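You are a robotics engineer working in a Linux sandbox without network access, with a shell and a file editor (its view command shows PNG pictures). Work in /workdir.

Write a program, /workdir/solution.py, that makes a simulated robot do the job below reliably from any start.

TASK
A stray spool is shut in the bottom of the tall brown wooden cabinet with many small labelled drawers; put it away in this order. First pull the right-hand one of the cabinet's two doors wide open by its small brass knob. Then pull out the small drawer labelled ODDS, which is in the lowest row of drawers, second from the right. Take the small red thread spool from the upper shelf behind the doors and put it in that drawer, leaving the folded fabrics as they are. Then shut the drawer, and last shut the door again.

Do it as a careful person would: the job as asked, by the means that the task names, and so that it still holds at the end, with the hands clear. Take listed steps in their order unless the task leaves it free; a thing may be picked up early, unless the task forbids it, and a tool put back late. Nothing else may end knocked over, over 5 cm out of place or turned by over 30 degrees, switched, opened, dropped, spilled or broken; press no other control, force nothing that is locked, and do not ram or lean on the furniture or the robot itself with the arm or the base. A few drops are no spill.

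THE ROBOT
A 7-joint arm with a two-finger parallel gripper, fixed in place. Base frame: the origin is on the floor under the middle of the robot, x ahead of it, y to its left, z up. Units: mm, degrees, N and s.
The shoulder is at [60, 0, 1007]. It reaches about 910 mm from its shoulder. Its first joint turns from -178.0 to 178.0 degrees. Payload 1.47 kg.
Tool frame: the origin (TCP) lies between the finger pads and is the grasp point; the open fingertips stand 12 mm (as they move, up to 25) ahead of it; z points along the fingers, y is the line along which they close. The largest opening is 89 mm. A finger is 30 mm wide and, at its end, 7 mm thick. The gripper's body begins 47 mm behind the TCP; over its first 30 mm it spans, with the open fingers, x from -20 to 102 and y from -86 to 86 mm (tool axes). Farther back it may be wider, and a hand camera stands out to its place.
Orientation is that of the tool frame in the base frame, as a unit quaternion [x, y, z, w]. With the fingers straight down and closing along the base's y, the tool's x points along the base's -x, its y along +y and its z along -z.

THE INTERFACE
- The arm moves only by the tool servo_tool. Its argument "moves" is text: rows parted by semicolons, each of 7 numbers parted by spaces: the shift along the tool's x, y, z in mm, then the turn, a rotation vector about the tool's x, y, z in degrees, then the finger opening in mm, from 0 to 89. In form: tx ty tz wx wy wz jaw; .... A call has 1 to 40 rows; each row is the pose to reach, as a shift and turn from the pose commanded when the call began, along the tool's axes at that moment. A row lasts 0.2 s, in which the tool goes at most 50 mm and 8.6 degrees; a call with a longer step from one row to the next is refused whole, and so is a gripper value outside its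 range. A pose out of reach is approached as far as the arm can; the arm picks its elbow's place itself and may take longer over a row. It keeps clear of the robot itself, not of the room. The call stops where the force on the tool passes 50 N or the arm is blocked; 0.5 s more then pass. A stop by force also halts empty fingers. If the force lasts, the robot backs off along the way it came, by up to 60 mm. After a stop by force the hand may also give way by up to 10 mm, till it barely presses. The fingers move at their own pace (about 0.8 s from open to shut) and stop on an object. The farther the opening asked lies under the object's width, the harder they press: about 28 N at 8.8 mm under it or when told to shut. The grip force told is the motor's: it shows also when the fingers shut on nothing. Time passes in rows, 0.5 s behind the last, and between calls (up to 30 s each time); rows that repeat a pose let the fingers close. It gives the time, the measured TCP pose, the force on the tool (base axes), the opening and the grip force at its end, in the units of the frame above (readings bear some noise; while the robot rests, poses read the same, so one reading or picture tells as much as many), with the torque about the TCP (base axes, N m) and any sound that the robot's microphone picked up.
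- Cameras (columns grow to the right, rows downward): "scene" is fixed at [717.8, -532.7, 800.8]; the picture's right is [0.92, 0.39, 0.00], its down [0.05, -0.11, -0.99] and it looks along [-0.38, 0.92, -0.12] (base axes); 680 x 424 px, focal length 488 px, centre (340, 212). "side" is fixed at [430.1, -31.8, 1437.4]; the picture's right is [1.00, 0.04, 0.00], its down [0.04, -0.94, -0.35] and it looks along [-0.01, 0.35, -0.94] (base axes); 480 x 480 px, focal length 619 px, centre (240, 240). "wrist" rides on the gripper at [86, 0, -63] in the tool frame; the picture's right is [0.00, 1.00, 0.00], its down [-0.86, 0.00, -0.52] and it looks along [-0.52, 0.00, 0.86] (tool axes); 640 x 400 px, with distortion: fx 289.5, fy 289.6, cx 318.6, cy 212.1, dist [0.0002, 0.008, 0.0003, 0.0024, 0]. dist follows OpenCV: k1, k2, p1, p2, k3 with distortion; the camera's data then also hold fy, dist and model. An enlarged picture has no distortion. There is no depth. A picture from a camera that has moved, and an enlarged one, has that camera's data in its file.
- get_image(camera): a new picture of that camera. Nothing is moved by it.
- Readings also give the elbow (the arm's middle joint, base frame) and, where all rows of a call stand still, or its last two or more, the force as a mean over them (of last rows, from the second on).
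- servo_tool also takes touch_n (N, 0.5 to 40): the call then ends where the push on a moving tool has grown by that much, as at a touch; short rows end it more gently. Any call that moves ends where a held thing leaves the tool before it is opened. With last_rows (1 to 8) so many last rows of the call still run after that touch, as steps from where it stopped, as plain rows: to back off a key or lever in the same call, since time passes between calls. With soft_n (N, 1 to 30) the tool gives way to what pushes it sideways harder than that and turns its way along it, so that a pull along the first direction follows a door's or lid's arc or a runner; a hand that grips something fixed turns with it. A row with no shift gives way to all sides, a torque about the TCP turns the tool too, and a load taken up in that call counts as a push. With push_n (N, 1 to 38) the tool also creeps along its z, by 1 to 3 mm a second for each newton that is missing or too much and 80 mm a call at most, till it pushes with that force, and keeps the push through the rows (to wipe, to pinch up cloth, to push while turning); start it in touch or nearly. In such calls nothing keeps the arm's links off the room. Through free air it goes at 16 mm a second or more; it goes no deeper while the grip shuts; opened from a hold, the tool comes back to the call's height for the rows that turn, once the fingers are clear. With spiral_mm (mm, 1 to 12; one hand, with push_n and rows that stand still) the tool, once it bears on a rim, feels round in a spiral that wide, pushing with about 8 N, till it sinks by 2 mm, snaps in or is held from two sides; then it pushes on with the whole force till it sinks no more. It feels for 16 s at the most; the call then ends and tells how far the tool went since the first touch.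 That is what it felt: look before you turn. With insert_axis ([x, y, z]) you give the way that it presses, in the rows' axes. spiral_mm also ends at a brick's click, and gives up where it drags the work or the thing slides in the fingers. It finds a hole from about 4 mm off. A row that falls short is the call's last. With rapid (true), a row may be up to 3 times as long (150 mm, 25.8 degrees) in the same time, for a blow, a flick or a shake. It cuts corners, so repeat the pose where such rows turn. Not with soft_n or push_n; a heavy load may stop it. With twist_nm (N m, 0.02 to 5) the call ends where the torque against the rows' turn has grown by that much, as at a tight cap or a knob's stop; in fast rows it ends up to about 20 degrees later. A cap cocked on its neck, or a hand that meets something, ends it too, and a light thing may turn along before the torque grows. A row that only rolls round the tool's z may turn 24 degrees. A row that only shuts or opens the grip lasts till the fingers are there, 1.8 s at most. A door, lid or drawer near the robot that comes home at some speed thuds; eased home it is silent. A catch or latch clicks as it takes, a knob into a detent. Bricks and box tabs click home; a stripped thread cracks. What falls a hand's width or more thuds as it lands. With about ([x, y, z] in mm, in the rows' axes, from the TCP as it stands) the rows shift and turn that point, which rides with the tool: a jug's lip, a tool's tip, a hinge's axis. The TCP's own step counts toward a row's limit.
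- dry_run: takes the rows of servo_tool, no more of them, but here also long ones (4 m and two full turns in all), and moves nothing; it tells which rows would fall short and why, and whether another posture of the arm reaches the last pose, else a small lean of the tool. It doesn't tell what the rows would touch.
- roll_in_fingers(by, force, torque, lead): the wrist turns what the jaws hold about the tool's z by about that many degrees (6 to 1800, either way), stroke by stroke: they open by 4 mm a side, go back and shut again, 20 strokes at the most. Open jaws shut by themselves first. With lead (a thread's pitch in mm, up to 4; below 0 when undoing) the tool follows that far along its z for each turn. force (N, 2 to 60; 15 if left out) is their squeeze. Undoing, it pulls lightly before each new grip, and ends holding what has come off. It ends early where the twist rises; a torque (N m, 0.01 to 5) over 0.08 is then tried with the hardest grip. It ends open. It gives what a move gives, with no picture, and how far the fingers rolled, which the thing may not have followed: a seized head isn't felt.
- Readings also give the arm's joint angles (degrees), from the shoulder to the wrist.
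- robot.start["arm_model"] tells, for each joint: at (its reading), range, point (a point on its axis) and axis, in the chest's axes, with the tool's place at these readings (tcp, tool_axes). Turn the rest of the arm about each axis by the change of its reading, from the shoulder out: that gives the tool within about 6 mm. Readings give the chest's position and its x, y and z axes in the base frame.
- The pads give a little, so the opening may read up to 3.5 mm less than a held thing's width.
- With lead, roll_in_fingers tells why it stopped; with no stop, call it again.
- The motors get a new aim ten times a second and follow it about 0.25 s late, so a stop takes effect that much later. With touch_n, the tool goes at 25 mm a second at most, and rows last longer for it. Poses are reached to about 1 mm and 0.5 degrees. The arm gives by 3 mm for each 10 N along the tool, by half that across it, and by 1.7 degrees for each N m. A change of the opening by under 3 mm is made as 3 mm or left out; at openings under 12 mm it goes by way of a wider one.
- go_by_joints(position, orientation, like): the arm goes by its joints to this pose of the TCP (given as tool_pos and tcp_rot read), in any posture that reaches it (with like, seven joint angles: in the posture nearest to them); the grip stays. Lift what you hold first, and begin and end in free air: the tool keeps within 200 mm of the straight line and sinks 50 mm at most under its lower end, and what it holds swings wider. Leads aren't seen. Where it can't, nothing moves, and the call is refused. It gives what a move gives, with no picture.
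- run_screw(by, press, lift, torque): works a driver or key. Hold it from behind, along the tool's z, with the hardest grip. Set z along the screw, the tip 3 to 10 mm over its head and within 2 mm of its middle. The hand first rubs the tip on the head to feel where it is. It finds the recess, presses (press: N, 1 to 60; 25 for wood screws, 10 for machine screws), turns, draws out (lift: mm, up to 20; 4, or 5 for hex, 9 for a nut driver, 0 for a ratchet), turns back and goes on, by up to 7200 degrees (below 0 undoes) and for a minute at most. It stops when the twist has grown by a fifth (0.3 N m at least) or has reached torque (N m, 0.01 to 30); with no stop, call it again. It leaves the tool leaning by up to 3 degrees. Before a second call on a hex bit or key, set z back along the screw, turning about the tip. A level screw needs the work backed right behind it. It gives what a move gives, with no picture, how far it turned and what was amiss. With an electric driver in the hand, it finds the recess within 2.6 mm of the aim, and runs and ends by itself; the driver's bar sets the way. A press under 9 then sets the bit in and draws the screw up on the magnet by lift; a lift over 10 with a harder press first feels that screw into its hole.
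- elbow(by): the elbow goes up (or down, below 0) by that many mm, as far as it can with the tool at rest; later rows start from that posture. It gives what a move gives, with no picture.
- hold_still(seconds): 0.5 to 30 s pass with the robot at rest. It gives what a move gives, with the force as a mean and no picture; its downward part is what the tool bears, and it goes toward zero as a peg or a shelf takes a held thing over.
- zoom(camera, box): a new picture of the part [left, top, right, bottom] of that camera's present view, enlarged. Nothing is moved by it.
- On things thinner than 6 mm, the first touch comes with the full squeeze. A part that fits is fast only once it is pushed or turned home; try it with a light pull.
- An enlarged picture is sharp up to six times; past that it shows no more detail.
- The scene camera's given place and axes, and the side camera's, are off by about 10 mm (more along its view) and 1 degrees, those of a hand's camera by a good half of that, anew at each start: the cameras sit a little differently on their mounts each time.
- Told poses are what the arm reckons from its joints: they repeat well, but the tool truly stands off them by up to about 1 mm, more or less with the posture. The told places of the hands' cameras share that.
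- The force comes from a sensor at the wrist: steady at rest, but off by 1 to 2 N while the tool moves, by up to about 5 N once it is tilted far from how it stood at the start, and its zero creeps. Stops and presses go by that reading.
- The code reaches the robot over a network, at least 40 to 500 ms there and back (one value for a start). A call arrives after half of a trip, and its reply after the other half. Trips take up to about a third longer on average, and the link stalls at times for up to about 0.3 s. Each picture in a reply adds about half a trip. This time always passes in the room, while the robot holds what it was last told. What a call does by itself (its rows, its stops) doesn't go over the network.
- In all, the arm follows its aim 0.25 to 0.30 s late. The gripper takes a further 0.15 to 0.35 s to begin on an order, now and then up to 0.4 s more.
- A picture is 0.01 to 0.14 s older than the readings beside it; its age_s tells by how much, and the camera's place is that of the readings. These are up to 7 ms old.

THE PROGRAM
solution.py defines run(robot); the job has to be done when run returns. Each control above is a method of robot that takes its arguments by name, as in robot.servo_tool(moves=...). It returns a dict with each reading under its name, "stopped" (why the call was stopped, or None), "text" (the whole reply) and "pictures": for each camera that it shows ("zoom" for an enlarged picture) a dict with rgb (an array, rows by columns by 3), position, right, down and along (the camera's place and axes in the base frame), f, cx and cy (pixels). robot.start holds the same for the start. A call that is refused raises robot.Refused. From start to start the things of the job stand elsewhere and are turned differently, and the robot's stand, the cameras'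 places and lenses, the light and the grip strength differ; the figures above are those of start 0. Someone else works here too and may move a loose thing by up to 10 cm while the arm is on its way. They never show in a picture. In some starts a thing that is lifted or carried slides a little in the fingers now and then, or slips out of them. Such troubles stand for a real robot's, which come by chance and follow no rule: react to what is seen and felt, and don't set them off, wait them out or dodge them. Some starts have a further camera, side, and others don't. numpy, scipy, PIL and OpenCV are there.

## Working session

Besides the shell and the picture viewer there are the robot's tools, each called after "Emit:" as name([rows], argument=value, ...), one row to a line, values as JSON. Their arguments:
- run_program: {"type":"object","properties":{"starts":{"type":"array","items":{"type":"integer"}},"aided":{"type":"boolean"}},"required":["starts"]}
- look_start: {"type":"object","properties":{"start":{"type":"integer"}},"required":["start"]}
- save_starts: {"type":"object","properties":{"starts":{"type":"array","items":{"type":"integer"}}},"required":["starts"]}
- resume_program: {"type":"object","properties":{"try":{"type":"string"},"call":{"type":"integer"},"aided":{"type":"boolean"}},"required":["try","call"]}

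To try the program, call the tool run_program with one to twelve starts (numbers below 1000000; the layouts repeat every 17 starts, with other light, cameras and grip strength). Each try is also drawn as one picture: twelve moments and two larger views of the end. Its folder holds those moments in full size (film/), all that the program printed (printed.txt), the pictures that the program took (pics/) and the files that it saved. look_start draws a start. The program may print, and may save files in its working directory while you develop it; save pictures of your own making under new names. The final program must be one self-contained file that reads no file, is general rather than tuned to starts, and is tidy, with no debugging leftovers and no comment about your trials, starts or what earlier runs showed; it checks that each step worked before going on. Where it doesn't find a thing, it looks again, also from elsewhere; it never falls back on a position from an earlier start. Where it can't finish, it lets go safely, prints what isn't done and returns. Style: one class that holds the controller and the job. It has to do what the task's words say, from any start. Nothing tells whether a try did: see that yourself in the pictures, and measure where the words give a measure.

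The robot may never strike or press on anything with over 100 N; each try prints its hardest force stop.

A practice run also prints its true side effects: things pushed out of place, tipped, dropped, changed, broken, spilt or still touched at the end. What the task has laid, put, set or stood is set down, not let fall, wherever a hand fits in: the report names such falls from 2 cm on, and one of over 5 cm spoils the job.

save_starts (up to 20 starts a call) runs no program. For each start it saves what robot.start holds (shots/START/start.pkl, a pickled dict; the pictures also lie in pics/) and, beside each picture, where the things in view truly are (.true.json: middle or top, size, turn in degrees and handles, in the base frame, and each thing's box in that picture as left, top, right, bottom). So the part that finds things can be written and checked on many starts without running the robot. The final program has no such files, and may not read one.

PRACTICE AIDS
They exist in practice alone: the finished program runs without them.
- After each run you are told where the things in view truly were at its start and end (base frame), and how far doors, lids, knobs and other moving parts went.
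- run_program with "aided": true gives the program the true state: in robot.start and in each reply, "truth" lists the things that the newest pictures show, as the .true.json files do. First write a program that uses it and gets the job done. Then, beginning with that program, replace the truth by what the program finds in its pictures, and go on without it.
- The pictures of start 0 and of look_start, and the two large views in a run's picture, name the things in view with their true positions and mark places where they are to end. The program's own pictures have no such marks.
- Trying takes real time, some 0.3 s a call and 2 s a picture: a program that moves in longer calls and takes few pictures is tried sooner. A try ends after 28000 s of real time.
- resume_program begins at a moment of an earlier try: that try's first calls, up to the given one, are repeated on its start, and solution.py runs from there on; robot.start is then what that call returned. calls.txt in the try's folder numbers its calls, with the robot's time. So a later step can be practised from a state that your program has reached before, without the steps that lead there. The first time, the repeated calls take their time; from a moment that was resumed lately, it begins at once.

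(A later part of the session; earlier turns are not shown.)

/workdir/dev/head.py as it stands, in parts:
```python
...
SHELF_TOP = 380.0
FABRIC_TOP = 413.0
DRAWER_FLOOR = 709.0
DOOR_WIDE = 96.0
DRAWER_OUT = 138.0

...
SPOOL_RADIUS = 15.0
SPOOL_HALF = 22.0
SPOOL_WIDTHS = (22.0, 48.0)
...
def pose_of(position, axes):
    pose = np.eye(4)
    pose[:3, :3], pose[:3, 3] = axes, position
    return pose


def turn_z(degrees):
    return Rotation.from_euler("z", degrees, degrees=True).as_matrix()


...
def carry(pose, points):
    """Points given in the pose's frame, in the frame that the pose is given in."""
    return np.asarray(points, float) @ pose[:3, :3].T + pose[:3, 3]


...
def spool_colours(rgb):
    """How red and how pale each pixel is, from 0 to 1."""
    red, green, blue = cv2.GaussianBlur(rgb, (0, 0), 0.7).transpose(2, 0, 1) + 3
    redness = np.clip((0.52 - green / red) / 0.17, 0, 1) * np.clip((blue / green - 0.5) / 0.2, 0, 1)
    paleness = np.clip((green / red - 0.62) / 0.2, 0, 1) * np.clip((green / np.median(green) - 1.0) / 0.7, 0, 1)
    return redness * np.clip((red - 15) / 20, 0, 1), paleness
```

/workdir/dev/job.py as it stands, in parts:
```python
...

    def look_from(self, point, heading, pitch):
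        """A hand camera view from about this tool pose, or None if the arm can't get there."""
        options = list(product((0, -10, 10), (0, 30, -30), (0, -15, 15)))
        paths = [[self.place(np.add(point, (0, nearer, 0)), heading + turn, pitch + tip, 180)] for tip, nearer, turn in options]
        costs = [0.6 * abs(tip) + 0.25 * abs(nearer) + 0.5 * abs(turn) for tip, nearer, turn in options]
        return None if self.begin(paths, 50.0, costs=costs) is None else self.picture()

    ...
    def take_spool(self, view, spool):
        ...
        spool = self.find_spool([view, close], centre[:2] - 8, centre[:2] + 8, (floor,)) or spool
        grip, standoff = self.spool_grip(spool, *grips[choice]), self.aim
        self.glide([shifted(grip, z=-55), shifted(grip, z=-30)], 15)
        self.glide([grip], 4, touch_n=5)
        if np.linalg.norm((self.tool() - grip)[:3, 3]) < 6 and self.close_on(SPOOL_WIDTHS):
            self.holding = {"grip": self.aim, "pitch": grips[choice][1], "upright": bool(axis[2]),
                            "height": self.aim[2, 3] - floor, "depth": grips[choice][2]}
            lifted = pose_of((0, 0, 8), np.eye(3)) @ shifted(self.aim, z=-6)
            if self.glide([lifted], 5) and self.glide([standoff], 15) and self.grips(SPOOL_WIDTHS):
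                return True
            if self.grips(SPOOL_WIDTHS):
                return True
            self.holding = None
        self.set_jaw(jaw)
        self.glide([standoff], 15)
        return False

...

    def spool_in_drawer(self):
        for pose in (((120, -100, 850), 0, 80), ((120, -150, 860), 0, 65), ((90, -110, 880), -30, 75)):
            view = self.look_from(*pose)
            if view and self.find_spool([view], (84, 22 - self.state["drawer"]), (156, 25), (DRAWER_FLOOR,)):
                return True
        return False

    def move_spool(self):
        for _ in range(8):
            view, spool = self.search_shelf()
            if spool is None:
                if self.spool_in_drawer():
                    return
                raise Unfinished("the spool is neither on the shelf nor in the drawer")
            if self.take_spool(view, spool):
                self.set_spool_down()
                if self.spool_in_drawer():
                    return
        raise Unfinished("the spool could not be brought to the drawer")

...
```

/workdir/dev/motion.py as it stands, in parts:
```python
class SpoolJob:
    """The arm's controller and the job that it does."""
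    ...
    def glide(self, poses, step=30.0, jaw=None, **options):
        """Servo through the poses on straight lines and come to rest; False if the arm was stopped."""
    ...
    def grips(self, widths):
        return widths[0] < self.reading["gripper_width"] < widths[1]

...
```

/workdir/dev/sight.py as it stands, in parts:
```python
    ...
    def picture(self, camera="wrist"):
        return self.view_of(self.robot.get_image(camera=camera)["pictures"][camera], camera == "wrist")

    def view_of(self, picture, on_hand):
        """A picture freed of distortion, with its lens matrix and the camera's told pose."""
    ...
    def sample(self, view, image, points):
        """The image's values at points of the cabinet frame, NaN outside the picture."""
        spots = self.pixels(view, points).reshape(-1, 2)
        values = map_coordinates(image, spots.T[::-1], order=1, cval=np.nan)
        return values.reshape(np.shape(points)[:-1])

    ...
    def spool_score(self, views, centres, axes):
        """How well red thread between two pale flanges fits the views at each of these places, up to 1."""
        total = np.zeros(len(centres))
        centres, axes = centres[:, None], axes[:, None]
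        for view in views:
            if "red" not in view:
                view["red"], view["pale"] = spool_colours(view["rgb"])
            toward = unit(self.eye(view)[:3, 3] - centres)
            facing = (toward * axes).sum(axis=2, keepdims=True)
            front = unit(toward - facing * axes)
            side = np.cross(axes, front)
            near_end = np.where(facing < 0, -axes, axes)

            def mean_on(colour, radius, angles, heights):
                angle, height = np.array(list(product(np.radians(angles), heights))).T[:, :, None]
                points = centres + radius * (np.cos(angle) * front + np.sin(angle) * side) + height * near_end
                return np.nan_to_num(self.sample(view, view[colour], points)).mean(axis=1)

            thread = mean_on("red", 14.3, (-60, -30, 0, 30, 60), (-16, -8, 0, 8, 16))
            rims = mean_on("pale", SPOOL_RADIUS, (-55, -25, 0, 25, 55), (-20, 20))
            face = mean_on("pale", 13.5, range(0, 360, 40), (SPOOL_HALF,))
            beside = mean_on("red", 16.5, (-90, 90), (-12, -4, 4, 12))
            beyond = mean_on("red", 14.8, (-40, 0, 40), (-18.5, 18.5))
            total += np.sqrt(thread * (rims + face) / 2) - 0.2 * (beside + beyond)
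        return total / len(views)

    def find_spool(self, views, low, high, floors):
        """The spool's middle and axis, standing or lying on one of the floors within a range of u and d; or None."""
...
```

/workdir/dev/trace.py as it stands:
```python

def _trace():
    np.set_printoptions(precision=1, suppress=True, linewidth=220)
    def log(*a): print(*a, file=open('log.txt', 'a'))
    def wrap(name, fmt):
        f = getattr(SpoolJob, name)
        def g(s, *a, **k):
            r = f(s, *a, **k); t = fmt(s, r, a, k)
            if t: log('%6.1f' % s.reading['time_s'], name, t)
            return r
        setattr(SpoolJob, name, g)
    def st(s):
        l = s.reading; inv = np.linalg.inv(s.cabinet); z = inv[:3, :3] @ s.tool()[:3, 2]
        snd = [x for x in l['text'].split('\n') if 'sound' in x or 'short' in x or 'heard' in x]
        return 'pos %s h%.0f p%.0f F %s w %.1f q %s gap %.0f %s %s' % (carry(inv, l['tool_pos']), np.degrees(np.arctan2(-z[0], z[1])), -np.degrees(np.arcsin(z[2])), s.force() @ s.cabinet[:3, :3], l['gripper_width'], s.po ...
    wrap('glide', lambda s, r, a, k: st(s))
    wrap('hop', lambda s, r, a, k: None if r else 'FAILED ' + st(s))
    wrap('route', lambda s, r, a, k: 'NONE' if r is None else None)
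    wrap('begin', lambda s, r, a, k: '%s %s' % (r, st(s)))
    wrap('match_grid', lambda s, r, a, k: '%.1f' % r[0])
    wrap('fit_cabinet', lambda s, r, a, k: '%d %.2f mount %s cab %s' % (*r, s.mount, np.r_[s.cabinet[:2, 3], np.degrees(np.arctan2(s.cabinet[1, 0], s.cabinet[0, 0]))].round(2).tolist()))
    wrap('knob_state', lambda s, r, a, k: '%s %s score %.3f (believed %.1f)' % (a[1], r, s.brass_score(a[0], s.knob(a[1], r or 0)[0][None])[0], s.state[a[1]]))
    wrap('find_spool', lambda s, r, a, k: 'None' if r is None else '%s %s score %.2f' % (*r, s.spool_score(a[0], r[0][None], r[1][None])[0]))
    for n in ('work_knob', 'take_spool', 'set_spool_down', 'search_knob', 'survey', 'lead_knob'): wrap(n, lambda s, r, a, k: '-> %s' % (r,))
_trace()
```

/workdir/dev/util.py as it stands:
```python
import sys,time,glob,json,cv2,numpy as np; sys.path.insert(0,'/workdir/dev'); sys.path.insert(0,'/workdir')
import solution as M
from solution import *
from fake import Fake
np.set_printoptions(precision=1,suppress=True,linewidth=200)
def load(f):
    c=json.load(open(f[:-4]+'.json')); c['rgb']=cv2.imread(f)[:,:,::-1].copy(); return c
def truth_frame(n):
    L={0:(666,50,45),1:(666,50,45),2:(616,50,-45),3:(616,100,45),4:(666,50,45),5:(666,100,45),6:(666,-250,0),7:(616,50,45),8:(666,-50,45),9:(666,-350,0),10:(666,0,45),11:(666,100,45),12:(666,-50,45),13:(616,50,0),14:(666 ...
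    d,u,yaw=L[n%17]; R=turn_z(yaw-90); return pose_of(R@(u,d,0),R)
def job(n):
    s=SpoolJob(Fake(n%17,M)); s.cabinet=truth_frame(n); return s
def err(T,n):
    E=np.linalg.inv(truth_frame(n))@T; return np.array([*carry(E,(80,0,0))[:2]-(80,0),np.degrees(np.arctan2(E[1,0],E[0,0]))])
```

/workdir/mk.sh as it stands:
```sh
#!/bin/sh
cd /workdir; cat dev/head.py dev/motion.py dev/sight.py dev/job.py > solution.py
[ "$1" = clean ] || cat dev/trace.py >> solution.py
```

View /workdir/v.png

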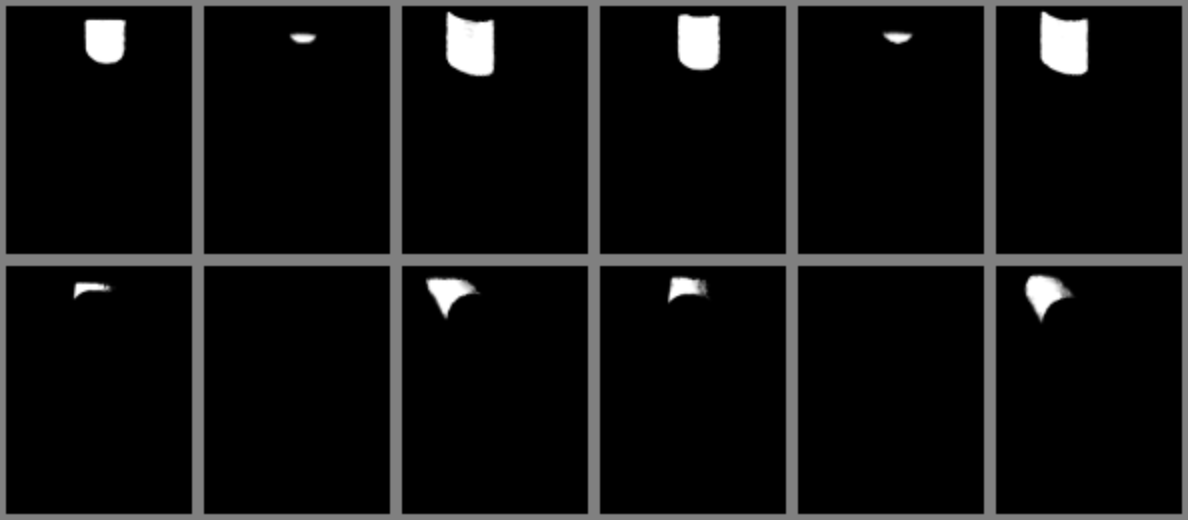

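```bash
cd /workdir; python - <<'E'
p='dev/sight.py'; s=open(p).read()
old=s[s.index('            thread = mean_on("red", 14.3'):s.index('        return total / len(views)')]
new='''            thread = mean_on("red", 14.3, (-65, -30, 0, 30, 65), (-14.4, -7, 0, 7, 14.4))
            rims = mean_on("pale", SPOOL_RADIUS, (-55, -25, 0, 25, 55), (-18.5, 20))
            face = mean_on("pale", 13.5, range(0, 360, 40), (SPOOL_HALF,))
            beside = mean_on("red", 15.8, (-90, 90), (-12, -4, 4, 12))
            beyond = mean_on("red", 14.3, (-40, 0, 40), (-16.4, 16.4))
            total += np.sqrt(thread * (rims + face) / 2) - 0.2 * (beside + beyond)
'''
s=s.replace(old,new); open(p,'w').write(s)
p='dev/job.py'; s=open(p).read()
old=s[s.index('    def spool_in_drawer'):s.index('    def move_spool')]
new='''    def spool_in_drawer(self):
        """Whether red thread shows through the drawer's open top, from the front, either side or above."""
        u, d = np.meshgrid(np.arange(75, 166), np.arange(15 - self.state["drawer"], 0))
        opening = np.stack([u, d, np.full(u.shape, DRAWER_RIM)], axis=-1)
        for pose in (((90, -110, 880), -30, 75), ((150, -110, 880), 30, 75),
                     ((120, -130, 840), 0, 70, 0), ((120, -100, 850), 0, 80)):
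            view = self.look_from(*pose)
            if view and (self.sample(view, spool_colours(view["rgb"])[0], opening) > 0.6).sum() > 50:
                return True
        return False

'''
s=s.replace(old,new)
s=s.replace('def look_from(self, point, heading, pitch):','def look_from(self, point, heading, pitch, roll=180):').replace('heading + turn, pitch + tip, 180)]','heading + turn, pitch + tip, roll)]')
s=s.replace('''            if self.glide([lifted], 5) and self.glide([standoff], 15) and self.grips(SPOOL_WIDTHS):
                return True
            if self.grips(SPOOL_WIDTHS):''','''            if self.glide([lifted], 5):
                self.glide([standoff], 15)
            if self.grips(SPOOL_WIDTHS):''')
open(p,'w').write(s)
p='dev/head.py'; s=open(p).read()
s=s.replace('DRAWER_FLOOR = 709.0\n','DRAWER_FLOOR = 709.0\nDRAWER_RIM = 763.0\n'); open(p,'w').write(s)
p='dev/trace.py'; s=open(p).read()
s=s.replace("-np.degrees(np.arcsin(z[2]))","-np.degrees(np.arcsin(np.clip(z[2],-1,1)))").replace("l['stopped'] or '', snd or ''","(l['stopped'] or '')[:60], snd or ''")
s=s.replace("'search_knob', 'survey'","'search_knob', 'spool_in_drawer', 'survey'")
s=s.replace("_trace()\n","XX",0)
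s=s[:s.rindex('_trace()')]+'''    init = SpoolJob.__init__
    class Spy:
        def __init__(p, r): p.r = r; p.start = r.start; p.Refused = r.Refused
        def __getattr__(p, n):
            f = getattr(p.r, n)
            def g(**k):
                try: out = f(**k)
                except p.Refused as e: log('   REFUSED', n, str(e)[:300]); raise
                if n == 'go_by_joints' and (p.job.holding is not None or out['stopped']): log('%6.1f' % out['time_s'], 'joints w %.1f' % out['gripper_width'], carry(np.linalg.inv(p.job.cabinet), out['tool_pos']), out['stopped'] or '', [x for x in out['text'].split('\\n') if 'sound' in x] or '')
                return out
            return g
    def spy(s, r): init(s, r); s.robot = Spy(r); s.robot.job = s
    SpoolJob.__init__ = spy
    begin = SpoolJob.begin
    def held(s, *a, **k):
        if s.holding is not None: s.picture()
        r = begin(s, *a, **k)
        if s.holding is not None: s.picture()
        return r
    SpoolJob.begin = held
_trace()
'''
open(p,'w').write(s)
E
./mk.sh clean; cat > t.py <<'E'
exec(open('dev/util.py').read())
cases=[(0,'runs/009_start0/pics/%s_wrist.png',('049','054'),(504.82,434.83,-44.35),(3.7,-2.3,2.6,-.3,-.3,0),(114,59)),
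(2,'runs/009_start2/pics/%s_wrist.png',('049','054'),(400.33,-470.49,-134.79),(.8,-6.2,-4,-.5,-.3,.1),(112,47))]
for n,f,ks,c,m,(u,d) in cases:
    s=job(n); T=s.cabinet; s.cabinet=pose_of((c[0],c[1],0),turn_z(c[2])); s.mount=np.array(m,float)
    p=carry(np.linalg.inv(s.cabinet)@T,(u,d,402)); print('true',p)
    vs=[s.view_of(load(f%k),True) for k in ks]
    for V in (vs[:1],vs[1:],vs):
        t=time.time(); r=s.find_spool(V,(16,16),(284,200),(SHELF_TOP,FABRIC_TOP)); print(r, r and '%.2f'%s.spool_score(V,r[0][None],r[1][None])[0], '%.1fs'%(time.time()-t))
        ds=np.arange(-10,11,2.); print((100*s.spool_score(V,p+np.outer(ds,(0,1,0)),np.tile((0,0,1.),(11,1)))).round())
E
OMP_NUM_THREADS=1 python t.py; ./mk.sh
```

```text
true [115.2  59.3 402. ]
(array([114.6,  60.6, 402. ]), array([0., 0., 1.])) 0.88 0.1s
[46. 54. 59. 67. 73. 81. 85. 75. 62. 57. 56.]
(array([116. ,  62.4, 402. ]), array([0., 0., 1.])) 0.92 0.2s
[73. 80. 86. 89. 89. 89. 89. 87. 83. 79. 76.]
(array([114.6,  60.6, 402. ]), array([0., 0., 1.])) 0.88 0.3s
[60. 67. 72. 78. 81. 85. 87. 81. 73. 68. 66.]
true [112.6  46.8 402. ]
(array([112.4,  49. , 402. ]), array([0., 0., 1.])) 0.89 0.1s
[46. 56. 63. 69. 74. 80. 89. 80. 63. 54. 51.]
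(array([112.6,  48.4, 402. ]), array([0., 0., 1.])) 0.95 0.1s
[53. 57. 61. 65. 75. 90. 94. 83. 69. 58. 52.]
(array([112.6,  48.6, 402. ]), array([0., 0., 1.])) 0.91 0.3s
[50. 56. 62. 67. 75. 85. 91. 82. 66. 56. 52.]
```

Emit:
run_program(starts=[0,2,9,6,5,13])

```text
start 0: the program ran to its end; ended at 169 s after 92 calls; force stops 0; side effects: none; picture: runs/010_start0/film.png
truly, at the start (base frame, mm): button cabinet right door middle [618.0, 335.0, 381.0], turned to 0.0 degrees (shut 0.0, open 100.0); odds drawer middle [646.0, 406.0, 728.0], slid to 0.0 (shut 0.0, open 144.0); black large button drawer middle [562.0, 491.0, 898.0], slid to 0.0 (shut 0.0, open 144.0); chalk drawer middle [562.0, 491.0, 813.0], slid to 0.0 (shut 0.0, open 144.0); thimbles drawer middle [646.0, 406.0, 898.0], slid to 0.0 (shut 0.0, open 144.0); tapes drawer middle [646.0, 406.0, 813.0], slid to 0.0 (shut 0.0, open 144.0); brown large button drawer middle [562.0, 491.0, 983.0], slid to 0.0 (shut 0.0, open 144.0); spares drawer middle [562.0, 491.0, 728.0], slid to 0.0 (shut 0.0, open 144.0); grey large button drawer middle [477.0, 576.0, 898.0], slid to 0.0 (shut 0.0, open 144.0); blanks drawer middle [477.0, 576.0, 813.0], slid to 0.0 (shut 0.0, open 144.0); beige large button drawer middle [646.0, 406.0, 983.0], slid to 0.0 (shut 0.0, open 144.0); purple large button drawer middle [477.0, 576.0, 983.0], slid to 0.0 (shut 0.0, open 144.0); spools drawer middle [477.0, 576.0, 728.0], slid to 0.0 (shut 0.0, open 144.0); yellow large button drawer middle [562.0, 491.0, 1068.0], slid to 0.0 (shut 0.0, open 144.0); snaps drawer middle [731.0, 321.0, 898.0], slid to 0.0 (shut 0.0, open 144.0); tabs drawer middle [731.0, 321.0, 813.0], slid to 0.0 (shut 0.0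, open 144.0)
truly, at the end (base frame, mm): button cabinet right door middle [618.0, 335.0, 381.0], turned to -0.0 degrees (shut 0.0, open 100.0); odds drawer middle [646.0, 406.0, 728.0], slid to 0.0 (shut 0.0, open 144.0); chalk drawer middle [562.0, 491.0, 813.0], slid to 0.0 (shut 0.0, open 144.0); black large button drawer middle [562.0, 491.0, 898.0], slid to 0.0 (shut 0.0, open 144.0); tapes drawer middle [646.0, 406.0, 813.0], slid to 0.0 (shut 0.0, open 144.0); thimbles drawer middle [646.0, 406.0, 898.0], slid to 0.0 (shut 0.0, open 144.0); spares drawer middle [562.0, 491.0, 728.0], slid to 0.0 (shut 0.0, open 144.0); brown large button drawer middle [562.0, 491.0, 983.0], slid to 0.0 (shut 0.0, open 144.0); blanks drawer middle [477.0, 576.0, 813.0], slid to 0.0 (shut 0.0, open 144.0); grey large button drawer middle [477.0, 576.0, 898.0], slid to 0.0 (shut 0.0, open 144.0); beige large button drawer middle [646.0, 406.0, 983.0], slid to 0.0 (shut 0.0, open 144.0); spools drawer middle [477.0, 576.0, 728.0], slid to 0.0 (shut 0.0, open 144.0); purple large button drawer middle [477.0, 576.0, 983.0], slid to 0.0 (shut 0.0, open 144.0); yellow large button drawer middle [562.0, 491.0, 1068.0], slid to 0.0 (shut 0.0, open 144.0); tabs drawer middle [731.0, 321.0, 813.0], slid to 0.0 (shut 0.0, open 144.0); snaps drawer middle [731.0, 321.0, 898.0], slid to 0.0 (shut 0.0, open 144.0)
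truly, parts that move: button cabinet right door turns from 0 (shut) to 100 (open) degrees: 0 at the start, 0 to 96.3 on the way, -0 at the end; odds drawer slides from 0 (shut) to 144 (open) mm: 0 at the start, 0 to 137.7 on the way, 0 at the end; black large button drawer slides from 0 (shut) to 144 (open) mm: 0 at the start, 0 to 0 on the way, 0 at the end; chalk drawer slides from 0 (shut) to 144 (open) mm: 0 at the start, 0 to 0 on the way, 0 at the end; thimbles drawer slides from 0 (shut) to 144 (open) mm: 0 at the start, 0 to 0 on the way, 0 at the end; tapes drawer slides from 0 (shut) to 144 (open) mm: 0 at the start, 0 to 0 on the way, 0 at the end; brown large button drawer slides from 0 (shut) to 144 (open) mm: 0 at the start, 0 to 0 on the way, 0 at the end; spares drawer slides from 0 (shut) to 144 (open) mm: 0 at the start, 0 to 0 on the way, 0 at the end
The spool is in the drawer ODDS; the drawer and the door are shut.

start 2: the program ran to its end; ended at 194 s after 91 calls; force stops 0; side effects: none; picture: runs/010_start2/film.png
truly, at the start (base frame, mm): button cabinet right door middle [300.0, -583.0, 381.0], turned to 0.0 degrees (shut 0.0, open 100.0); odds drawer middle [371.0, -611.0, 728.0], slid to 0.0 (shut 0.0, open 144.0); snaps drawer middle [286.0, -696.0, 898.0], slid to 0.0 (shut 0.0, open 144.0); tabs drawer middle [286.0, -696.0, 813.0], slid to 0.0 (shut 0.0, open 144.0); cream large button drawer middle [286.0, -696.0, 983.0], slid to 0.0 (shut 0.0, open 144.0); thimbles drawer middle [371.0, -611.0, 898.0], slid to 0.0 (shut 0.0, open 144.0); tapes drawer middle [371.0, -611.0, 813.0], slid to 0.0 (shut 0.0, open 144.0); mends drawer middle [286.0, -696.0, 728.0], slid to 0.0 (shut 0.0, open 144.0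); beige large button drawer middle [371.0, -611.0, 983.0], slid to 0.0 (shut 0.0, open 144.0); teal large button drawer middle [286.0, -696.0, 1068.0], slid to 0.0 (shut 0.0, open 144.0); green large button drawer middle [371.0, -611.0, 1068.0], slid to 0.0 (shut 0.0, open 144.0)
truly, at the end (base frame, mm): button cabinet right door middle [300.0, -583.0, 381.0], turned to -0.0 degrees (shut 0.0, open 100.0); odds drawer middle [371.0, -611.0, 728.0], slid to 0.0 (shut 0.0, open 144.0); chalk drawer middle [456.0, -526.0, 813.0], slid to 0.0 (shut 0.0, open 144.0); black large button drawer middle [456.0, -526.0, 898.0], slid to 0.0 (shut 0.0, open 144.0); tapes drawer middle [371.0, -611.0, 813.0], slid to 0.0 (shut 0.0, open 144.0); thimbles drawer middle [371.0, -611.0, 898.0], slid to 0.0 (shut 0.0, open 144.0); spares drawer middle [456.0, -526.0, 728.0], slid to 0.0 (shut 0.0, open 144.0); brown large button drawer middle [456.0, -526.0, 983.0], slid to 0.0 (shut 0.0, open 144.0); blanks drawer middle [540.0, -441.0, 813.0], slid to 0.0 (shut 0.0, open 144.0); grey large button drawer middle [540.0, -441.0, 898.0], slid to 0.0 (shut 0.0, open 144.0); beige large button drawer middle [371.0, -611.0, 983.0], slid to 0.0 (shut 0.0, open 144.0); spools drawer middle [540.0, -441.0, 728.0], slid to 0.0 (shut 0.0, open 144.0); purple large button drawer middle [540.0, -441.0, 983.0], slid to 0.0 (shut 0.0, open 144.0); yellow large button drawer middle [456.0, -526.0, 1068.0], slid to 0.0 (shut 0.0, open 144.0); tabs drawer middle [286.0, -696.0, 813.0], slid to 0.0 (shut 0.0, open 144.0); snaps drawer middle [286.0, -696.0, 898.0], slid to 0.0 (shut 0.0, open 144.0)
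truly, parts that move: button cabinet right door turns from 0 (shut) to 100 (open) degrees: 0 at the start, 0 to 95.7 on the way, -0 at the end; odds drawer slides from 0 (shut) to 144 (open) mm: 0 at the start, 0 to 137.8 on the way, 0 at the end; snaps drawer slides from 0 (shut) to 144 (open) mm: 0 at the start, 0 to 0 on the way, 0 at the end; tabs drawer slides from 0 (shut) to 144 (open) mm: 0 at the start, 0 to 0 on the way, 0 at the end; cream large button drawer slides from 0 (shut) to 144 (open) mm: 0 at the start, 0 to 0 on the way, 0 at the end; thimbles drawer slides from 0 (shut) to 144 (open) mm: 0 at the start, 0 to 0 on the way, 0 at the end; tapes drawer slides from 0 (shut) to 144 (open) mm: 0 at the start, 0 to 0 on the way, 0 at the end; mends drawer slides from 0 (shut) to 144 (open) mm: 0 at the start, 0 to 0 on the way, 0 at the end
The spool is in the drawer ODDS; the drawer and the door are shut.

start 9: the program ran to its end; ended at 150 s after 91 calls; force stops 0; side effects: none; picture: runs/010_start9/film.png
truly, at the start (base frame, mm): button cabinet right door middle [674.0, 200.0, 381.0], turned to 0.0 degrees (shut 0.0, open 100.0); odds drawer middle [744.0, 230.0, 728.0], slid to 0.0 (shut 0.0, open 144.0)
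truly, at the end (base frame, mm): button cabinet right door middle [674.0, 200.0, 381.0], turned to -0.0 degrees (shut 0.0, open 100.0); odds drawer middle [744.0, 230.0, 728.0], slid to -0.0 (shut 0.0, open 144.0); chalk drawer middle [744.0, 350.0, 813.0], slid to 0.0 (shut 0.0, open 144.0); black large button drawer middle [744.0, 350.0, 898.0], slid to 0.0 (shut 0.0, open 144.0); tapes drawer middle [744.0, 230.0, 813.0], slid to 0.0 (shut 0.0, open 144.0); thimbles drawer middle [744.0, 230.0, 898.0], slid to 0.0 (shut 0.0, open 144.0); spares drawer middle [744.0, 350.0, 728.0], slid to 0.0 (shut 0.0, open 144.0); brown large button drawer middle [744.0, 350.0, 983.0], slid to 0.0 (shut 0.0, open 144.0); blanks drawer middle [744.0, 470.0, 813.0], slid to 0.0 (shut 0.0, open 144.0); grey large button drawer middle [744.0, 470.0, 898.0], slid to 0.0 (shut 0.0, open 144.0); beige large button drawer middle [744.0, 230.0, 983.0], slid to 0.0 (shut 0.0, open 144.0); spools drawer middle [744.0, 470.0, 728.0], slid to 0.0 (shut 0.0, open 144.0); purple large button drawer middle [744.0, 470.0, 983.0], slid to 0.0 (shut 0.0, open 144.0); yellow large button drawer middle [744.0, 350.0, 1068.0], slid to 0.0 (shut 0.0, open 144.0); tabs drawer middle [744.0, 110.0, 813.0], slid to 0.0 (shut 0.0, open 144.0); snaps drawer middle [744.0, 110.0, 898.0], slid to 0.0 (shut 0.0, open 144.0)
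truly, parts that move: button cabinet right door turns from 0 (shut) to 100 (open) degrees: 0 at the start, 0 to 95.4 on the way, -0 at the end; odds drawer slides from 0 (shut) to 144 (open) mm: 0 at the start, 0 to 138.5 on the way, -0 at the end; chalk drawer slides from 0 (shut) to 144 (open) mm: 0 at the start, 0 to 0 on the way, 0 at the end; black large button drawer slides from 0 (shut) to 144 (open) mm: 0 at the start, 0 to 0 on the way, 0 at the end; tapes drawer slides from 0 (shut) to 144 (open) mm: 0 at the start, 0 to 0 on the way, 0 at the end; thimbles drawer slides from 0 (shut) to 144 (open) mm: 0 at the start, 0 to 0 on the way, 0 at the end; spares drawer slides from 0 (shut) to 144 (open) mm: 0 at the start, 0 to 0 on the way, 0 at the end; brown large button drawer slides from 0 (shut) to 144 (open) mm: 0 at the start, 0 to 0 on the way, 0 at the end
The spool is in the drawer ODDS; the drawer and the door are shut.

start 6: the program ran to its end; ended at 161 s after 96 calls; force stops 0; side effects: none; picture: runs/010_start6/film.png
truly, at the start (base frame, mm): button cabinet right door middle [674.0, 100.0, 381.0], turned to 0.0 degrees (shut 0.0, open 100.0); odds drawer middle [744.0, 130.0, 728.0], slid to 0.0 (shut 0.0, open 144.0); cream large button drawer middle [744.0, 10.0, 983.0], slid to 0.0 (shut 0.0, open 144.0); snaps drawer middle [744.0, 10.0, 898.0], slid to 0.0 (shut 0.0, open 144.0); teal large button drawer middle [744.0, 10.0, 1068.0], slid to 0.0 (shut 0.0, open 144.0); tabs drawer middle [744.0, 10.0, 813.0], slid to 0.0 (shut 0.0, open 144.0); red large button drawer middle [744.0, 10.0, 1153.0], slid to 0.0 (shut 0.0, open 144.0); beige large button drawer middle [744.0, 130.0, 983.0], slid to 0.0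 (shut 0.0, open 144.0); thimbles drawer middle [744.0, 130.0, 898.0], slid to 0.0 (shut 0.0, open 144.0); green large button drawer middle [744.0, 130.0, 1068.0], slid to 0.0 (shut 0.0, open 144.0); mends drawer middle [744.0, 10.0, 728.0], slid to 0.0 (shut 0.0, open 144.0); tapes drawer middle [744.0, 130.0, 813.0], slid to 0.0 (shut 0.0, open 144.0); black small button drawer middle [744.0, 130.0, 1153.0], slid to 0.0 (shut 0.0, open 144.0); brown large button drawer middle [744.0, 250.0, 983.0], slid to 0.0 (shut 0.0, open 144.0); black large button drawer middle [744.0, 250.0, 898.0], slid to 0.0 (shut 0.0, open 144.0); yellow large button drawer middle [744.0, 250.0, 1068.0], slid to 0.0 (shut 0.0, open 144.0)
truly, at the end (base frame, mm): button cabinet right door middle [674.0, 100.0, 381.0], turned to 0.0 degrees (shut 0.0, open 100.0); odds drawer middle [744.0, 130.0, 728.0], slid to 0.0 (shut 0.0, open 144.0); chalk drawer middle [744.0, 250.0, 813.0], slid to 0.0 (shut 0.0, open 144.0); black large button drawer middle [744.0, 250.0, 898.0], slid to 0.0 (shut 0.0, open 144.0); tapes drawer middle [744.0, 130.0, 813.0], slid to 0.0 (shut 0.0, open 144.0); thimbles drawer middle [744.0, 130.0, 898.0], slid to 0.0 (shut 0.0, open 144.0); spares drawer middle [744.0, 250.0, 728.0], slid to 0.0 (shut 0.0, open 144.0); brown large button drawer middle [744.0, 250.0, 983.0], slid to 0.0 (shut 0.0, open 144.0); blanks drawer middle [744.0, 370.0, 813.0], slid to 0.0 (shut 0.0, open 144.0); grey large button drawer middle [744.0, 370.0, 898.0], slid to 0.0 (shut 0.0, open 144.0); beige large button drawer middle [744.0, 130.0, 983.0], slid to 0.0 (shut 0.0, open 144.0); spools drawer middle [744.0, 370.0, 728.0], slid to 0.0 (shut 0.0, open 144.0); purple large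 button drawer middle [744.0, 370.0, 983.0], slid to 0.0 (shut 0.0, open 144.0); yellow large button drawer middle [744.0, 250.0, 1068.0], slid to 0.0 (shut 0.0, open 144.0); tabs drawer middle [744.0, 10.0, 813.0], slid to 0.0 (shut 0.0, open 144.0); snaps drawer middle [744.0, 10.0, 898.0], slid to 0.0 (shut 0.0, open 144.0)
truly, parts that move: button cabinet right door turns from 0 (shut) to 100 (open) degrees: 0 at the start, 0 to 94.7 on the way, 0 at the end; odds drawer slides from 0 (shut) to 144 (open) mm: 0 at the start, 0 to 138.3 on the way, 0 at the end; cream large button drawer slides from 0 (shut) to 144 (open) mm: 0 at the start, 0 to 0 on the way, 0 at the end; snaps drawer slides from 0 (shut) to 144 (open) mm: 0 at the start, 0 to 0 on the way, 0 at the end; teal large button drawer slides from 0 (shut) to 144 (open) mm: 0 at the start, 0 to 0 on the way, 0 at the end; tabs drawer slides from 0 (shut) to 144 (open) mm: 0 at the start, 0 to 0 on the way, 0 at the end; red large button drawer slides from 0 (shut) to 144 (open) mm: 0 at the start, 0 to 0 on the way, 0 at the end; beige large button drawer slides from 0 (shut) to 144 (open) mm: 0 at the start, 0 to 0 on the way, 0 at the end
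The spool is in the drawer ODDS; the drawer and the door are shut.

start 5: the program ran to its end; ended at 75 s after 53 calls; force stops 0; side effects: none; picture: runs/010_start5/film.png
truly, at the start (base frame, mm): button cabinet right door middle [653.0, 300.0, 381.0], turned to 0.0 degrees (shut 0.0, open 100.0); odds drawer middle [682.0, 371.0, 728.0], slid to 0.0 (shut 0.0, open 144.0)
truly, at the end (base frame, mm): button cabinet right door middle [652.0, 79.0, 381.0], turned to 95.5 degrees (shut 0.0, open 100.0); odds drawer middle [584.0, 273.0, 728.0], slid to 137.8 (shut 0.0, open 144.0); small plastic thread spool middle [688.0, 338.0, 402.0], turned -45.0 degrees; inside of the odds drawer top [602.0, 291.0, 709.0], turned -45.0 degrees; mends drawer middle [767.0, 286.0, 728.0], slid to 0.0 (shut 0.0, open 144.0); spares drawer middle [597.0, 456.0, 728.0], slid to 0.0 (shut 0.0, open 144.0); carded fat quarter middle [759.0, 395.0, 405.0], turned -45.0 degrees; tapes drawer middle [682.0, 371.0, 813.0], slid to 0.0 (shut 0.0, open 144.0); carded fat quarter middle [759.0, 395.0, 388.0], turned -45.0 degrees; tabs drawer middle [767.0, 286.0, 813.0], slid to 0.0 (shut 0.0, open 144.0); chalk drawer middle [597.0, 456.0, 813.0], slid to 0.0 (shut 0.0, open 144.0); carded fat quarter middle [639.0, 515.0, 405.0], turned -45.0 degrees; carded fat quarter middle [639.0, 515.0, 388.0], turned -45.0 degrees; button cabinet left door middle [441.0, 512.0, 381.0], turned to 0.0 degrees (shut 0.0, open 100.0); spools drawer middle [512.0, 541.0, 728.0], slid to 0.0 (shut 0.0, open 144.0); thimbles drawer middle [682.0, 371.0, 898.0], slid to 0.0 (shut 0.0, open 144.0)
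truly, parts that move: button cabinet right door turns from 0 (shut) to 100 (open) degrees: 0 at the start, 0 to 95.5 on the way, 95.5 at the end; odds drawer slides from 0 (shut) to 144 (open) mm: 0 at the start, 0 to 137.8 on the way, 137.8 at the end; thimbles drawer slides from 0 (shut) to 144 (open) mm: 0 at the start, 0 to 0 on the way, 0 at the end; tapes drawer slides from 0 (shut) to 144 (open) mm: 0 at the start, 0 to 0 on the way, 0 at the end; black large button drawer slides from 0 (shut) to 144 (open) mm: 0 at the start, 0 to 0 on the way, 0 at the end; chalk drawer slides from 0 (shut) to 144 (open) mm: 0 at the start, 0 to 0 on the way, 0 at the end; beige large button drawer slides from 0 (shut) to 144 (open) mm: 0 at the start, 0 to 0 on the way, 0 at the end; snaps drawer slides from 0 (shut) to 144 (open) mm: 0 at the start, 0 to 0 on the way, 0 at the end
Stopped, as the spool could not be brought to the drawer. Not done: put the spool in the drawer; shut the drawer; shut the door; stand clear and check that both are shut.

start 13: the program ran to its end; ended at 184 s after 95 calls; force stops 1, the hardest at 50 N; side effects: none; picture: runs/010_start13/film.png
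truly, at the start (base frame, mm): button cabinet right door middle [624.0, -200.0, 381.0], turned to 0.0 degrees (shut 0.0, open 100.0); odds drawer middle [694.0, -170.0, 728.0], slid to 0.0 (shut 0.0, open 144.0); white large button drawer middle [694.0, 190.0, 898.0], slid to 0.0 (shut 0.0, open 144.0); bobbins drawer middle [694.0, 190.0, 813.0], slid to 0.0 (shut 0.0, open 144.0); grey large button drawer middle [694.0, 70.0, 898.0], slid to 0.0 (shut 0.0, open 144.0); blanks drawer middle [694.0, 70.0, 813.0], slid to 0.0 (shut 0.0, open 144.0); blue large button drawer middle [694.0, 190.0, 983.0], slid to 0.0 (shut 0.0, open 144.0); floss drawer middle [694.0, 190.0, 728.0], slid to 0.0 (shut 0.0, open 144.0); purple large button drawer middle [694.0, 70.0, 983.0], slid to 0.0 (shut 0.0, open 144.0); spools drawer middle [694.0, 70.0, 728.0], slid to 0.0 (shut 0.0, open 144.0); pink large button drawer middle [694.0, 190.0, 1068.0], slid to 0.0 (shut 0.0, open 144.0); black large button drawer middle [694.0, -50.0, 898.0], slid to 0.0 (shut 0.0, open 144.0); chalk drawer middle [694.0, -50.0, 813.0], slid to 0.0 (shut 0.0, open 144.0); orange large button drawer middle [694.0, 70.0, 1068.0], slid to 0.0 (shut 0.0, open 144.0); brown large button drawer middle [694.0, -50.0, 983.0], slid to 0.0 (shut 0.0, open 144.0); spares drawer middle [694.0, -50.0, 728.0], slid to 0.0 (shut 0.0, open 144.0)
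truly, at the end (base frame, mm): button cabinet right door middle [624.0, -200.0, 381.0], turned to -0.0 degrees (shut 0.0, open 100.0); odds drawer middle [694.0, -170.0, 728.0], slid to 0.0 (shut 0.0, open 144.0); chalk drawer middle [694.0, -50.0, 813.0], slid to 0.0 (shut 0.0, open 144.0); black large button drawer middle [694.0, -50.0, 898.0], slid to 0.0 (shut 0.0, open 144.0); tapes drawer middle [694.0, -170.0, 813.0], slid to 0.0 (shut 0.0, open 144.0); thimbles drawer middle [694.0, -170.0, 898.0], slid to 0.0 (shut 0.0, open 144.0); spares drawer middle [694.0, -50.0, 728.0], slid to 0.0 (shut 0.0, open 144.0); brown large button drawer middle [694.0, -50.0, 983.0], slid to 0.0 (shut 0.0, open 144.0); blanks drawer middle [694.0, 70.0, 813.0], slid to 0.0 (shut 0.0, open 144.0); grey large button drawer middle [694.0, 70.0, 898.0], slid to 0.0 (shut 0.0, open 144.0); beige large button drawer middle [694.0, -170.0, 983.0], slid to 0.0 (shut 0.0, open 144.0); spools drawer middle [694.0, 70.0, 728.0], slid to 0.0 (shut 0.0, open 144.0); purple large button drawer middle [694.0, 70.0, 983.0], slid to -0.0 (shut 0.0, open 144.0); yellow large button drawer middle [694.0, -50.0, 1068.0], slid to 0.0 (shut 0.0, open 144.0); tabs drawer middle [694.0, -290.0, 813.0], slid to 0.0 (shut 0.0, open 144.0); snaps drawer middle [694.0, -290.0, 898.0], slid to 0.0 (shut 0.0, open 144.0)
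truly, parts that move: button cabinet right door turns from 0 (shut) to 100 (open) degrees: 0 at the start, 0 to 95.7 on the way, -0 at the end; odds drawer slides from 0 (shut) to 144 (open) mm: 0 at the start, 0 to 138.2 on the way, 0 at the end; white large button drawer slides from 0 (shut) to 144 (open) mm: 0 at the start, 0 to 0 on the way, 0 at the end; bobbins drawer slides from 0 (shut) to 144 (open) mm: 0 at the start, 0 to 0 on the way, 0 at the end; grey large button drawer slides from 0 (shut) to 144 (open) mm: 0 at the start, 0 to 0 on the way, 0 at the end; blanks drawer slides from 0 (shut) to 144 (open) mm: 0 at the start, 0 to 0 on the way, 0 at the end; blue large button drawer slides from 0 (shut) to 144 (open) mm: 0 at the start, 0 to 0 on the way, 0 at the end; floss drawer slides from 0 (shut) to 144 (open) mm: 0 at the start, 0 to 0 on the way, 0 at the end
The spool is in the drawer ODDS; the drawer and the door are shut.
```

```bash
cd /workdir; grep -n -E "REFUSED|FAILED|NONE|search_knob|left the|sound|heard" runs/010_*/log.txt | cut -c1-330; echo; tail -22 runs/010_start5/log.txt | cut -c1-170
```

```text
runs/010_start0/log.txt:56:  98.6 glide pos [118.7 -75.5 783.4] h0 p62 F [-0.2  0.1  0.3] w 0.0 q [32, 36, -13, 102, -131, -24, -65] gap 36 stopped in row 6: the held thing left the tool; the commande 
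runs/010_start13/log.txt:55: 103.3 hop FAILED pos [-170.3 -152.3  757.4] h94 p77 F [ 0.3 -0.1 -0.1] w 29.5 q [16, 36, -14, 108, -147, -42, 4] gap -13 the force on the tool passed its limit at 50 N (the readings 
runs/010_start13/log.txt:74: 144.8 glide pos [119.5 -33.1 738.9] h1 p45 F [-1.2 -1.2  0.1] w 20.0 q [-100, 84, 68, 125, -134, 32, -129] gap 26 stopped in row 8: the force on the tool changed by as much a ['heard: thud']
runs/010_start2/log.txt:71: 150.4 glide pos [120.3 -35.7 736.5] h-0 p35 F [ 0.2 -1.5  0.2] w 20.0 q [-29, 45, -43, 125, 142, 52, 42] gap 33 stopped in row 8: the force on the tool changed by as much a ['heard: thud']
runs/010_start6/log.txt:74: 123.4 glide pos [120.4 -34.7 736.7] h-0 p35 F [ 0.7 -0.4  0.1] w 20.1 q [48, 55, -30, 130, 11, -47, -151] gap 31 stopped in row 8: the force on the tool changed by as much a ['heard: thud']
runs/010_start6/log.txt:90: 153.4 glide pos [ 41.2 -38.5 563.6] h1 p55 F [-0.7  0.6 -1.4] w 23.6 q [-6, 96, 56, 85, 45, -58, 105] gap -29  ['heard: thud']

  66.9 begin None pos [ 134.7 -125.1  565. ] h0 p45 F [ 0.4 -0.1  0.2] w 49.6 q [-35, 95, 51, 119, 9, -40, 86] gap 26  
  66.9 take_spool -> False
  68.5 begin 0 pos [ 134.7 -125.1  565. ] h0 p45 F [ 0.6 -0.3  0.3] w 49.6 q [-35, 95, 51, 119, 9, -40, 86] gap 26  
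  68.5 find_spool [148.  62. 402.] [0. 0. 1.] score 0.88
  68.5 begin None pos [ 134.7 -125.1  565. ] h0 p45 F [ 0.6 -0.3  0.3] w 49.6 q [-35, 95, 51, 119, 9, -40, 86] gap 26  
  68.5 take_spool -> False
  70.0 begin 0 pos [ 134.7 -125.1  565. ] h0 p45 F [ 0.4 -0.1  0.2] w 49.6 q [-35, 95, 51, 119, 9, -40, 86] gap 26  
  70.0 find_spool [148.  62. 402.] [0. 0. 1.] score 0.87
  70.0 begin None pos [ 134.7 -125.1  565. ] h0 p45 F [ 0.4 -0.1  0.2] w 49.6 q [-35, 95, 51, 119, 9, -40, 86] gap 26  
  70.0 take_spool -> False
  71.6 begin 0 pos [ 134.7 -125.1  565. ] h0 p45 F [ 0.4 -0.1  0.5] w 49.6 q [-35, 95, 51, 119, 9, -40, 86] gap 26  
  71.6 find_spool [148.  62. 402.] [0. 0. 1.] score 0.86
  71.6 begin None pos [ 134.7 -125.1  565. ] h0 p45 F [ 0.4 -0.1  0.5] w 49.6 q [-35, 95, 51, 119, 9, -40, 86] gap 26  
  71.6 take_spool -> False
  73.2 begin 0 pos [ 134.7 -125.1  565. ] h0 p45 F [ 0.6 -0.1  0.2] w 49.6 q [-35, 95, 51, 119, 9, -40, 86] gap 26  
  73.2 find_spool [148.   62.4 402. ] [0. 0. 1.] score 0.87
  73.2 begin None pos [ 134.7 -125.1  565. ] h0 p45 F [ 0.6 -0.1  0.2] w 49.6 q [-35, 95, 51, 119, 9, -40, 86] gap 26  
  73.2 take_spool -> False
  74.8 begin 0 pos [ 134.7 -125.1  565. ] h0 p45 F [0.4 0.1 0.3] w 49.6 q [-35, 95, 51, 119, 9, -40, 86] gap 26  
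  74.8 find_spool [148.   62.4 402. ] [0. 0. 1.] score 0.87
  74.8 begin None pos [ 134.7 -125.1  565. ] h0 p45 F [0.4 0.1 0.3] w 49.6 q [-35, 95, 51, 119, 9, -40, 86] gap 26  
  74.8 take_spool -> False
```

```bash
cd /workdir; sed -n '36,200p' runs/010_start13/log.txt | cut -c1-200
```

```text
  66.2 glide pos [ 119.6 -172.6  736.7] h0 p35 F [0.2 0.1 0.2] w 50.5 q [-75, 25, 36, 150, 142, 39, -7] gap 46  
  67.8 glide pos [ 119.8 -217.5  767.7] h0 p35 F [ 0.1  0.3 -0.4] w 50.5 q [-81, 10, 38, 160, 133, 42, 5] gap 90  
  67.8 knob_state drawer 137.88 score 0.105 (believed 138.0)
  67.8 work_knob -> None
  71.9 begin 0 pos [ 135.1 -124.7  564.8] h0 p45 F [-0.2 -0.4  0.4] w 50.5 q [-44, 56, 11, 122, 150, 38, -9] gap 26  
  71.9 find_spool [112.6  63.6 402. ] [0. 0. 1.] score 0.89
  84.9 glide pos [ 93.9  -6.7 452.1] h-15 p30 F [-0.3 -0.   0.1] w 56.5 q [21, 95, -29, 90, -162, 51, 34] gap 24  
  84.9 begin 26 pos [ 93.9  -6.7 452.1] h-15 p30 F [-0.3 -0.   0.1] w 56.5 q [21, 95, -29, 90, -162, 51, 34] gap 24  
  84.9 find_spool [112.  60. 402.] [0. 0. 1.] score 0.91
  84.9 find_spool [112.6  63.2 402. ] [0. 0. 1.] score 0.89
  87.2 glide pos [103.2  25.9 431.2] h-15 p30 F [-0.1  0.1 -0.2] w 56.5 q [16, 100, -30, 77, -162, 45, 32] gap 17  
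  89.8 glide pos [109.6  51.6 416.6] h-15 p30 F [0.1 0.1 0.2] w 56.5 q [12, 106, -30, 64, -162, 40, 29] gap 22  
  91.8 glide pos [109.5  51.6 416.7] h-15 p30 F [0.2 0.1 0.3] w 29.5 q [12, 106, -30, 64, -162, 40, 29] gap 33  
  93.6 glide pos [108.8  46.7 427.4] h-15 p30 F [-0.1  0.3  0. ] w 29.5 q [13, 103, -30, 69, -163, 41, 31] gap 35  
  95.6 glide pos [ 93.8  -6.  452.5] h-15 p30 F [-0.1 -0.   0. ] w 29.5 q [21, 95, -29, 90, -162, 51, 34] gap 33  
  95.6 take_spool -> True
  98.5 joints w 29.5 [ -68.7 -232.4  470.3]  
 101.1 joints w 29.5 [-350.5 -326.6  731.8]  
 103.3 joints w 29.5 [-170.3 -152.3  757.4] the force on the tool passed its limit at 50 N (the readings are from after the stop); the commanded pose is now the measured one 
 103.3 hop FAILED pos [-170.3 -152.3  757.4] h94 p77 F [ 0.3 -0.1 -0.1] w 29.5 q [16, 36, -14, 108, -147, -42, 4] gap -13 the force on the tool passed its limit at 50 N (the readings 
 105.1 joints w 29.5 [-118.3 -175.7  735.5]  
 107.1 joints w 29.5 [120.6 -76.1 853.2]  
 107.1 begin 1 pos [120.6 -76.1 853.2] h0 p62 F [-0.1  0.1 -0.1] w 29.5 q [-35, 22, 6, 110, -154, -26, -50] gap 39  
 109.5 glide pos [119.3 -77.2 782.7] h0 p62 F [-0.2  0.2 -0.3] w 29.5 q [-42, 29, 13, 113, -150, -16, -58] gap 36  
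 114.7 glide pos [119.3 -76.8 753. ] h0 p62 F [0.1 0.3 0.5] w 29.5 q [-45, 33, 16, 113, -150, -12, -61] gap 10 stopped in row 22: the force on the tool changed by as much  
 116.9 glide pos [119.3 -76.8 753. ] h0 p62 F [-0.   0.1  0.3] w 40.5 q [-45, 33, 16, 113, -150, -12, -61] gap 10  
 119.8 glide pos [119.5 -76.7 853.9] h-0 p62 F [ 0.2 -0.2 -0.3] w 40.5 q [-31, 21, 2, 110, -152, -27, -51] gap 39  
 119.8 set_spool_down -> True
 126.7 glide pos [  90.  -110.2  879.7] h-31 p75 F [ 0.1  0.  -0.1] w 50.5 q [-107, 33, 94, 135, -56, 45, -126] gap 55  
 126.7 begin 0 pos [  90.  -110.2  879.7] h-31 p75 F [ 0.1  0.  -0.1] w 50.5 q [-107, 33, 94, 135, -56, 45, -126] gap 55  
 126.7 spool_in_drawer -> True
 131.5 begin 1 pos [ 119.8 -210.2  777.3] h0 p45 F [0.1 0.1 0.1] w 50.5 q [-134, 66, 67, 153, -138, 18, -130] gap 90  
 131.5 knob_state drawer 137.88 score 0.096 (believed 138.0)
 133.5 glide pos [ 120.5 -184.9  753.3] h0 p45 F [-0.3 -0.2  0.2] w 50.5 q [-128, 72, 64, 148, -142, 22, -129] gap 62  
 135.8 glide pos [ 120.5 -171.2  738.7] h0 p45 F [ 0.2 -0.2  0.1] w 50.5 q [-124, 75, 62, 145, -144, 24, -128] gap 45  
 137.8 glide pos [ 120.4 -170.9  738.9] h0 p45 F [0.3 0.3 0.6] w 20.0 q [-125, 76, 62, 146, -144, 25, -129] gap 35  
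 140.1 glide pos [ 119.8 -104.5  739. ] h0 p45 F [-0.4 -0.1  0.1] w 20.0 q [-112, 80, 65, 137, -140, 29, -128] gap -12  
 142.3 glide pos [119.5 -38.4 739. ] h1 p45 F [-2.5 -0.   0. ] w 20.0 q [-101, 83, 67, 126, -135, 31, -128] gap -13  
 144.8 glide pos [119.5 -33.1 738.9] h1 p45 F [-1.2 -1.2  0.1] w 20.0 q [-100, 84, 68, 125, -134, 32, -129] gap 26 stopped in row 8: the force on the tool changed by as much a ['heard: thud']
 144.8 lead_knob -> True
 146.7 glide pos [120.6 -32.8 739.2] h-0 p45 F [0.  0.  0.3] w 50.5 q [-100, 85, 68, 126, -136, 32, -128] gap 26  
 148.3 glide pos [120.4 -72.  777.5] h-0 p45 F [ 0.  -0.3 -0.3] w 50.5 q [-108, 78, 71, 135, -131, 31, -129] gap 65  
 148.3 knob_state drawer 0.0 score 0.095 (believed 0.0)
 148.3 work_knob -> None
 155.1 begin 2 pos [ 389.9 -250.4  608.3] h96 p55 F [-0.   0.2  0.2] w 50.5 q [-86, 87, 49, 57, -38, 85, 39] gap 66  
 155.1 knob_state door 96.5 score 0.085 (believed 96.0)
 157.2 glide pos [ 370.4 -252.8  579. ] h95 p55 F [0.2 0.3 0.3] w 50.5 q [-88, 88, 48, 63, -38, 80, 40] gap 46  
 159.3 glide pos [ 359.2 -254.4  562.8] h95 p55 F [ 0.2 -0.2  0. ] w 50.5 q [-88, 88, 47, 65, -39, 77, 40] gap 34  
 161.3 glide pos [ 358.  -252.   563.4] h95 p55 F [-0.7  3.9  0.2] w 23.5 q [-88, 88, 47, 65, -39, 77, 40] gap 27  
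 163.6 glide pos [ 289.3 -259.   563.4] h79 p55 F [1.7 3.8 0.1] w 23.5 q [-102, 82, 48, 94, -41, 58, 60] gap -30  
 165.8 glide pos [ 218.4 -246.8  563. ] h63 p55 F [1.6 0.8 0.2] w 23.5 q [-107, 78, 44, 114, -43, 36, 78] gap -30  
 168.1 glide pos [ 154.4 -216.   563. ] h48 p55 F [-0.2 -1.6  0.7] w 23.5 q [-100, 75, 37, 126, -48, 12, 100] gap -30  
 170.3 glide pos [  99.6 -167.5  563.2] h32 p55 F [-2.7 -3.6 -0.1] w 23.5 q [-76, 70, 25, 131, -38, -18, 119] gap -30  
 172.6 glide pos [  61.1 -106.8  563.2] h17 p55 F [-2.7 -2.   0.4] w 23.5 q [-54, 70, 23, 130, -16, -36, 130] gap -29  
 174.8 glide pos [ 40.3 -37.6 563.2] h1 p55 F [-3.2 -1.6  0. ] w 23.5 q [-37, 72, 25, 120, 7, -41, 138] gap -29  
 177.2 glide pos [ 39.4 -33.1 563. ] h0 p55 F [-3.4 -2.3  0.2] w 23.5 q [-36, 72, 26, 119, 8, -40, 138] gap 27 stopped in row 8: the force on the tool changed by as much a 
 177.2 lead_knob -> True
 178.8 glide pos [ 41.4 -32.7 563.6] h-1 p55 F [-0.1 -0.1  0.1] w 50.5 q [-36, 72, 26, 119, 9, -41, 138] gap 31  
 180.5 glide pos [ 41.1 -64.4 608.3] h-1 p55 F [-0.   0.4 -0.1] w 50.5 q [-40, 64, 28, 131, 9, -44, 139] gap 48  
 180.5 knob_state door 0.25 score 0.084 (believed 0.0)
 180.5 work_knob -> None
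 183.7 begin 0 pos [  19.7 -199.9  849.9] h-0 p58 F [-0.2  0.5 -0.2] w 50.5 q [-35, -20, 36, 164, 89, 10, 97] gap 60  
 183.7 knob_state drawer 0.0 score 0.079 (believed 0.0)
 183.7 knob_state door 0.25 score 0.073 (believed 0.0)
```

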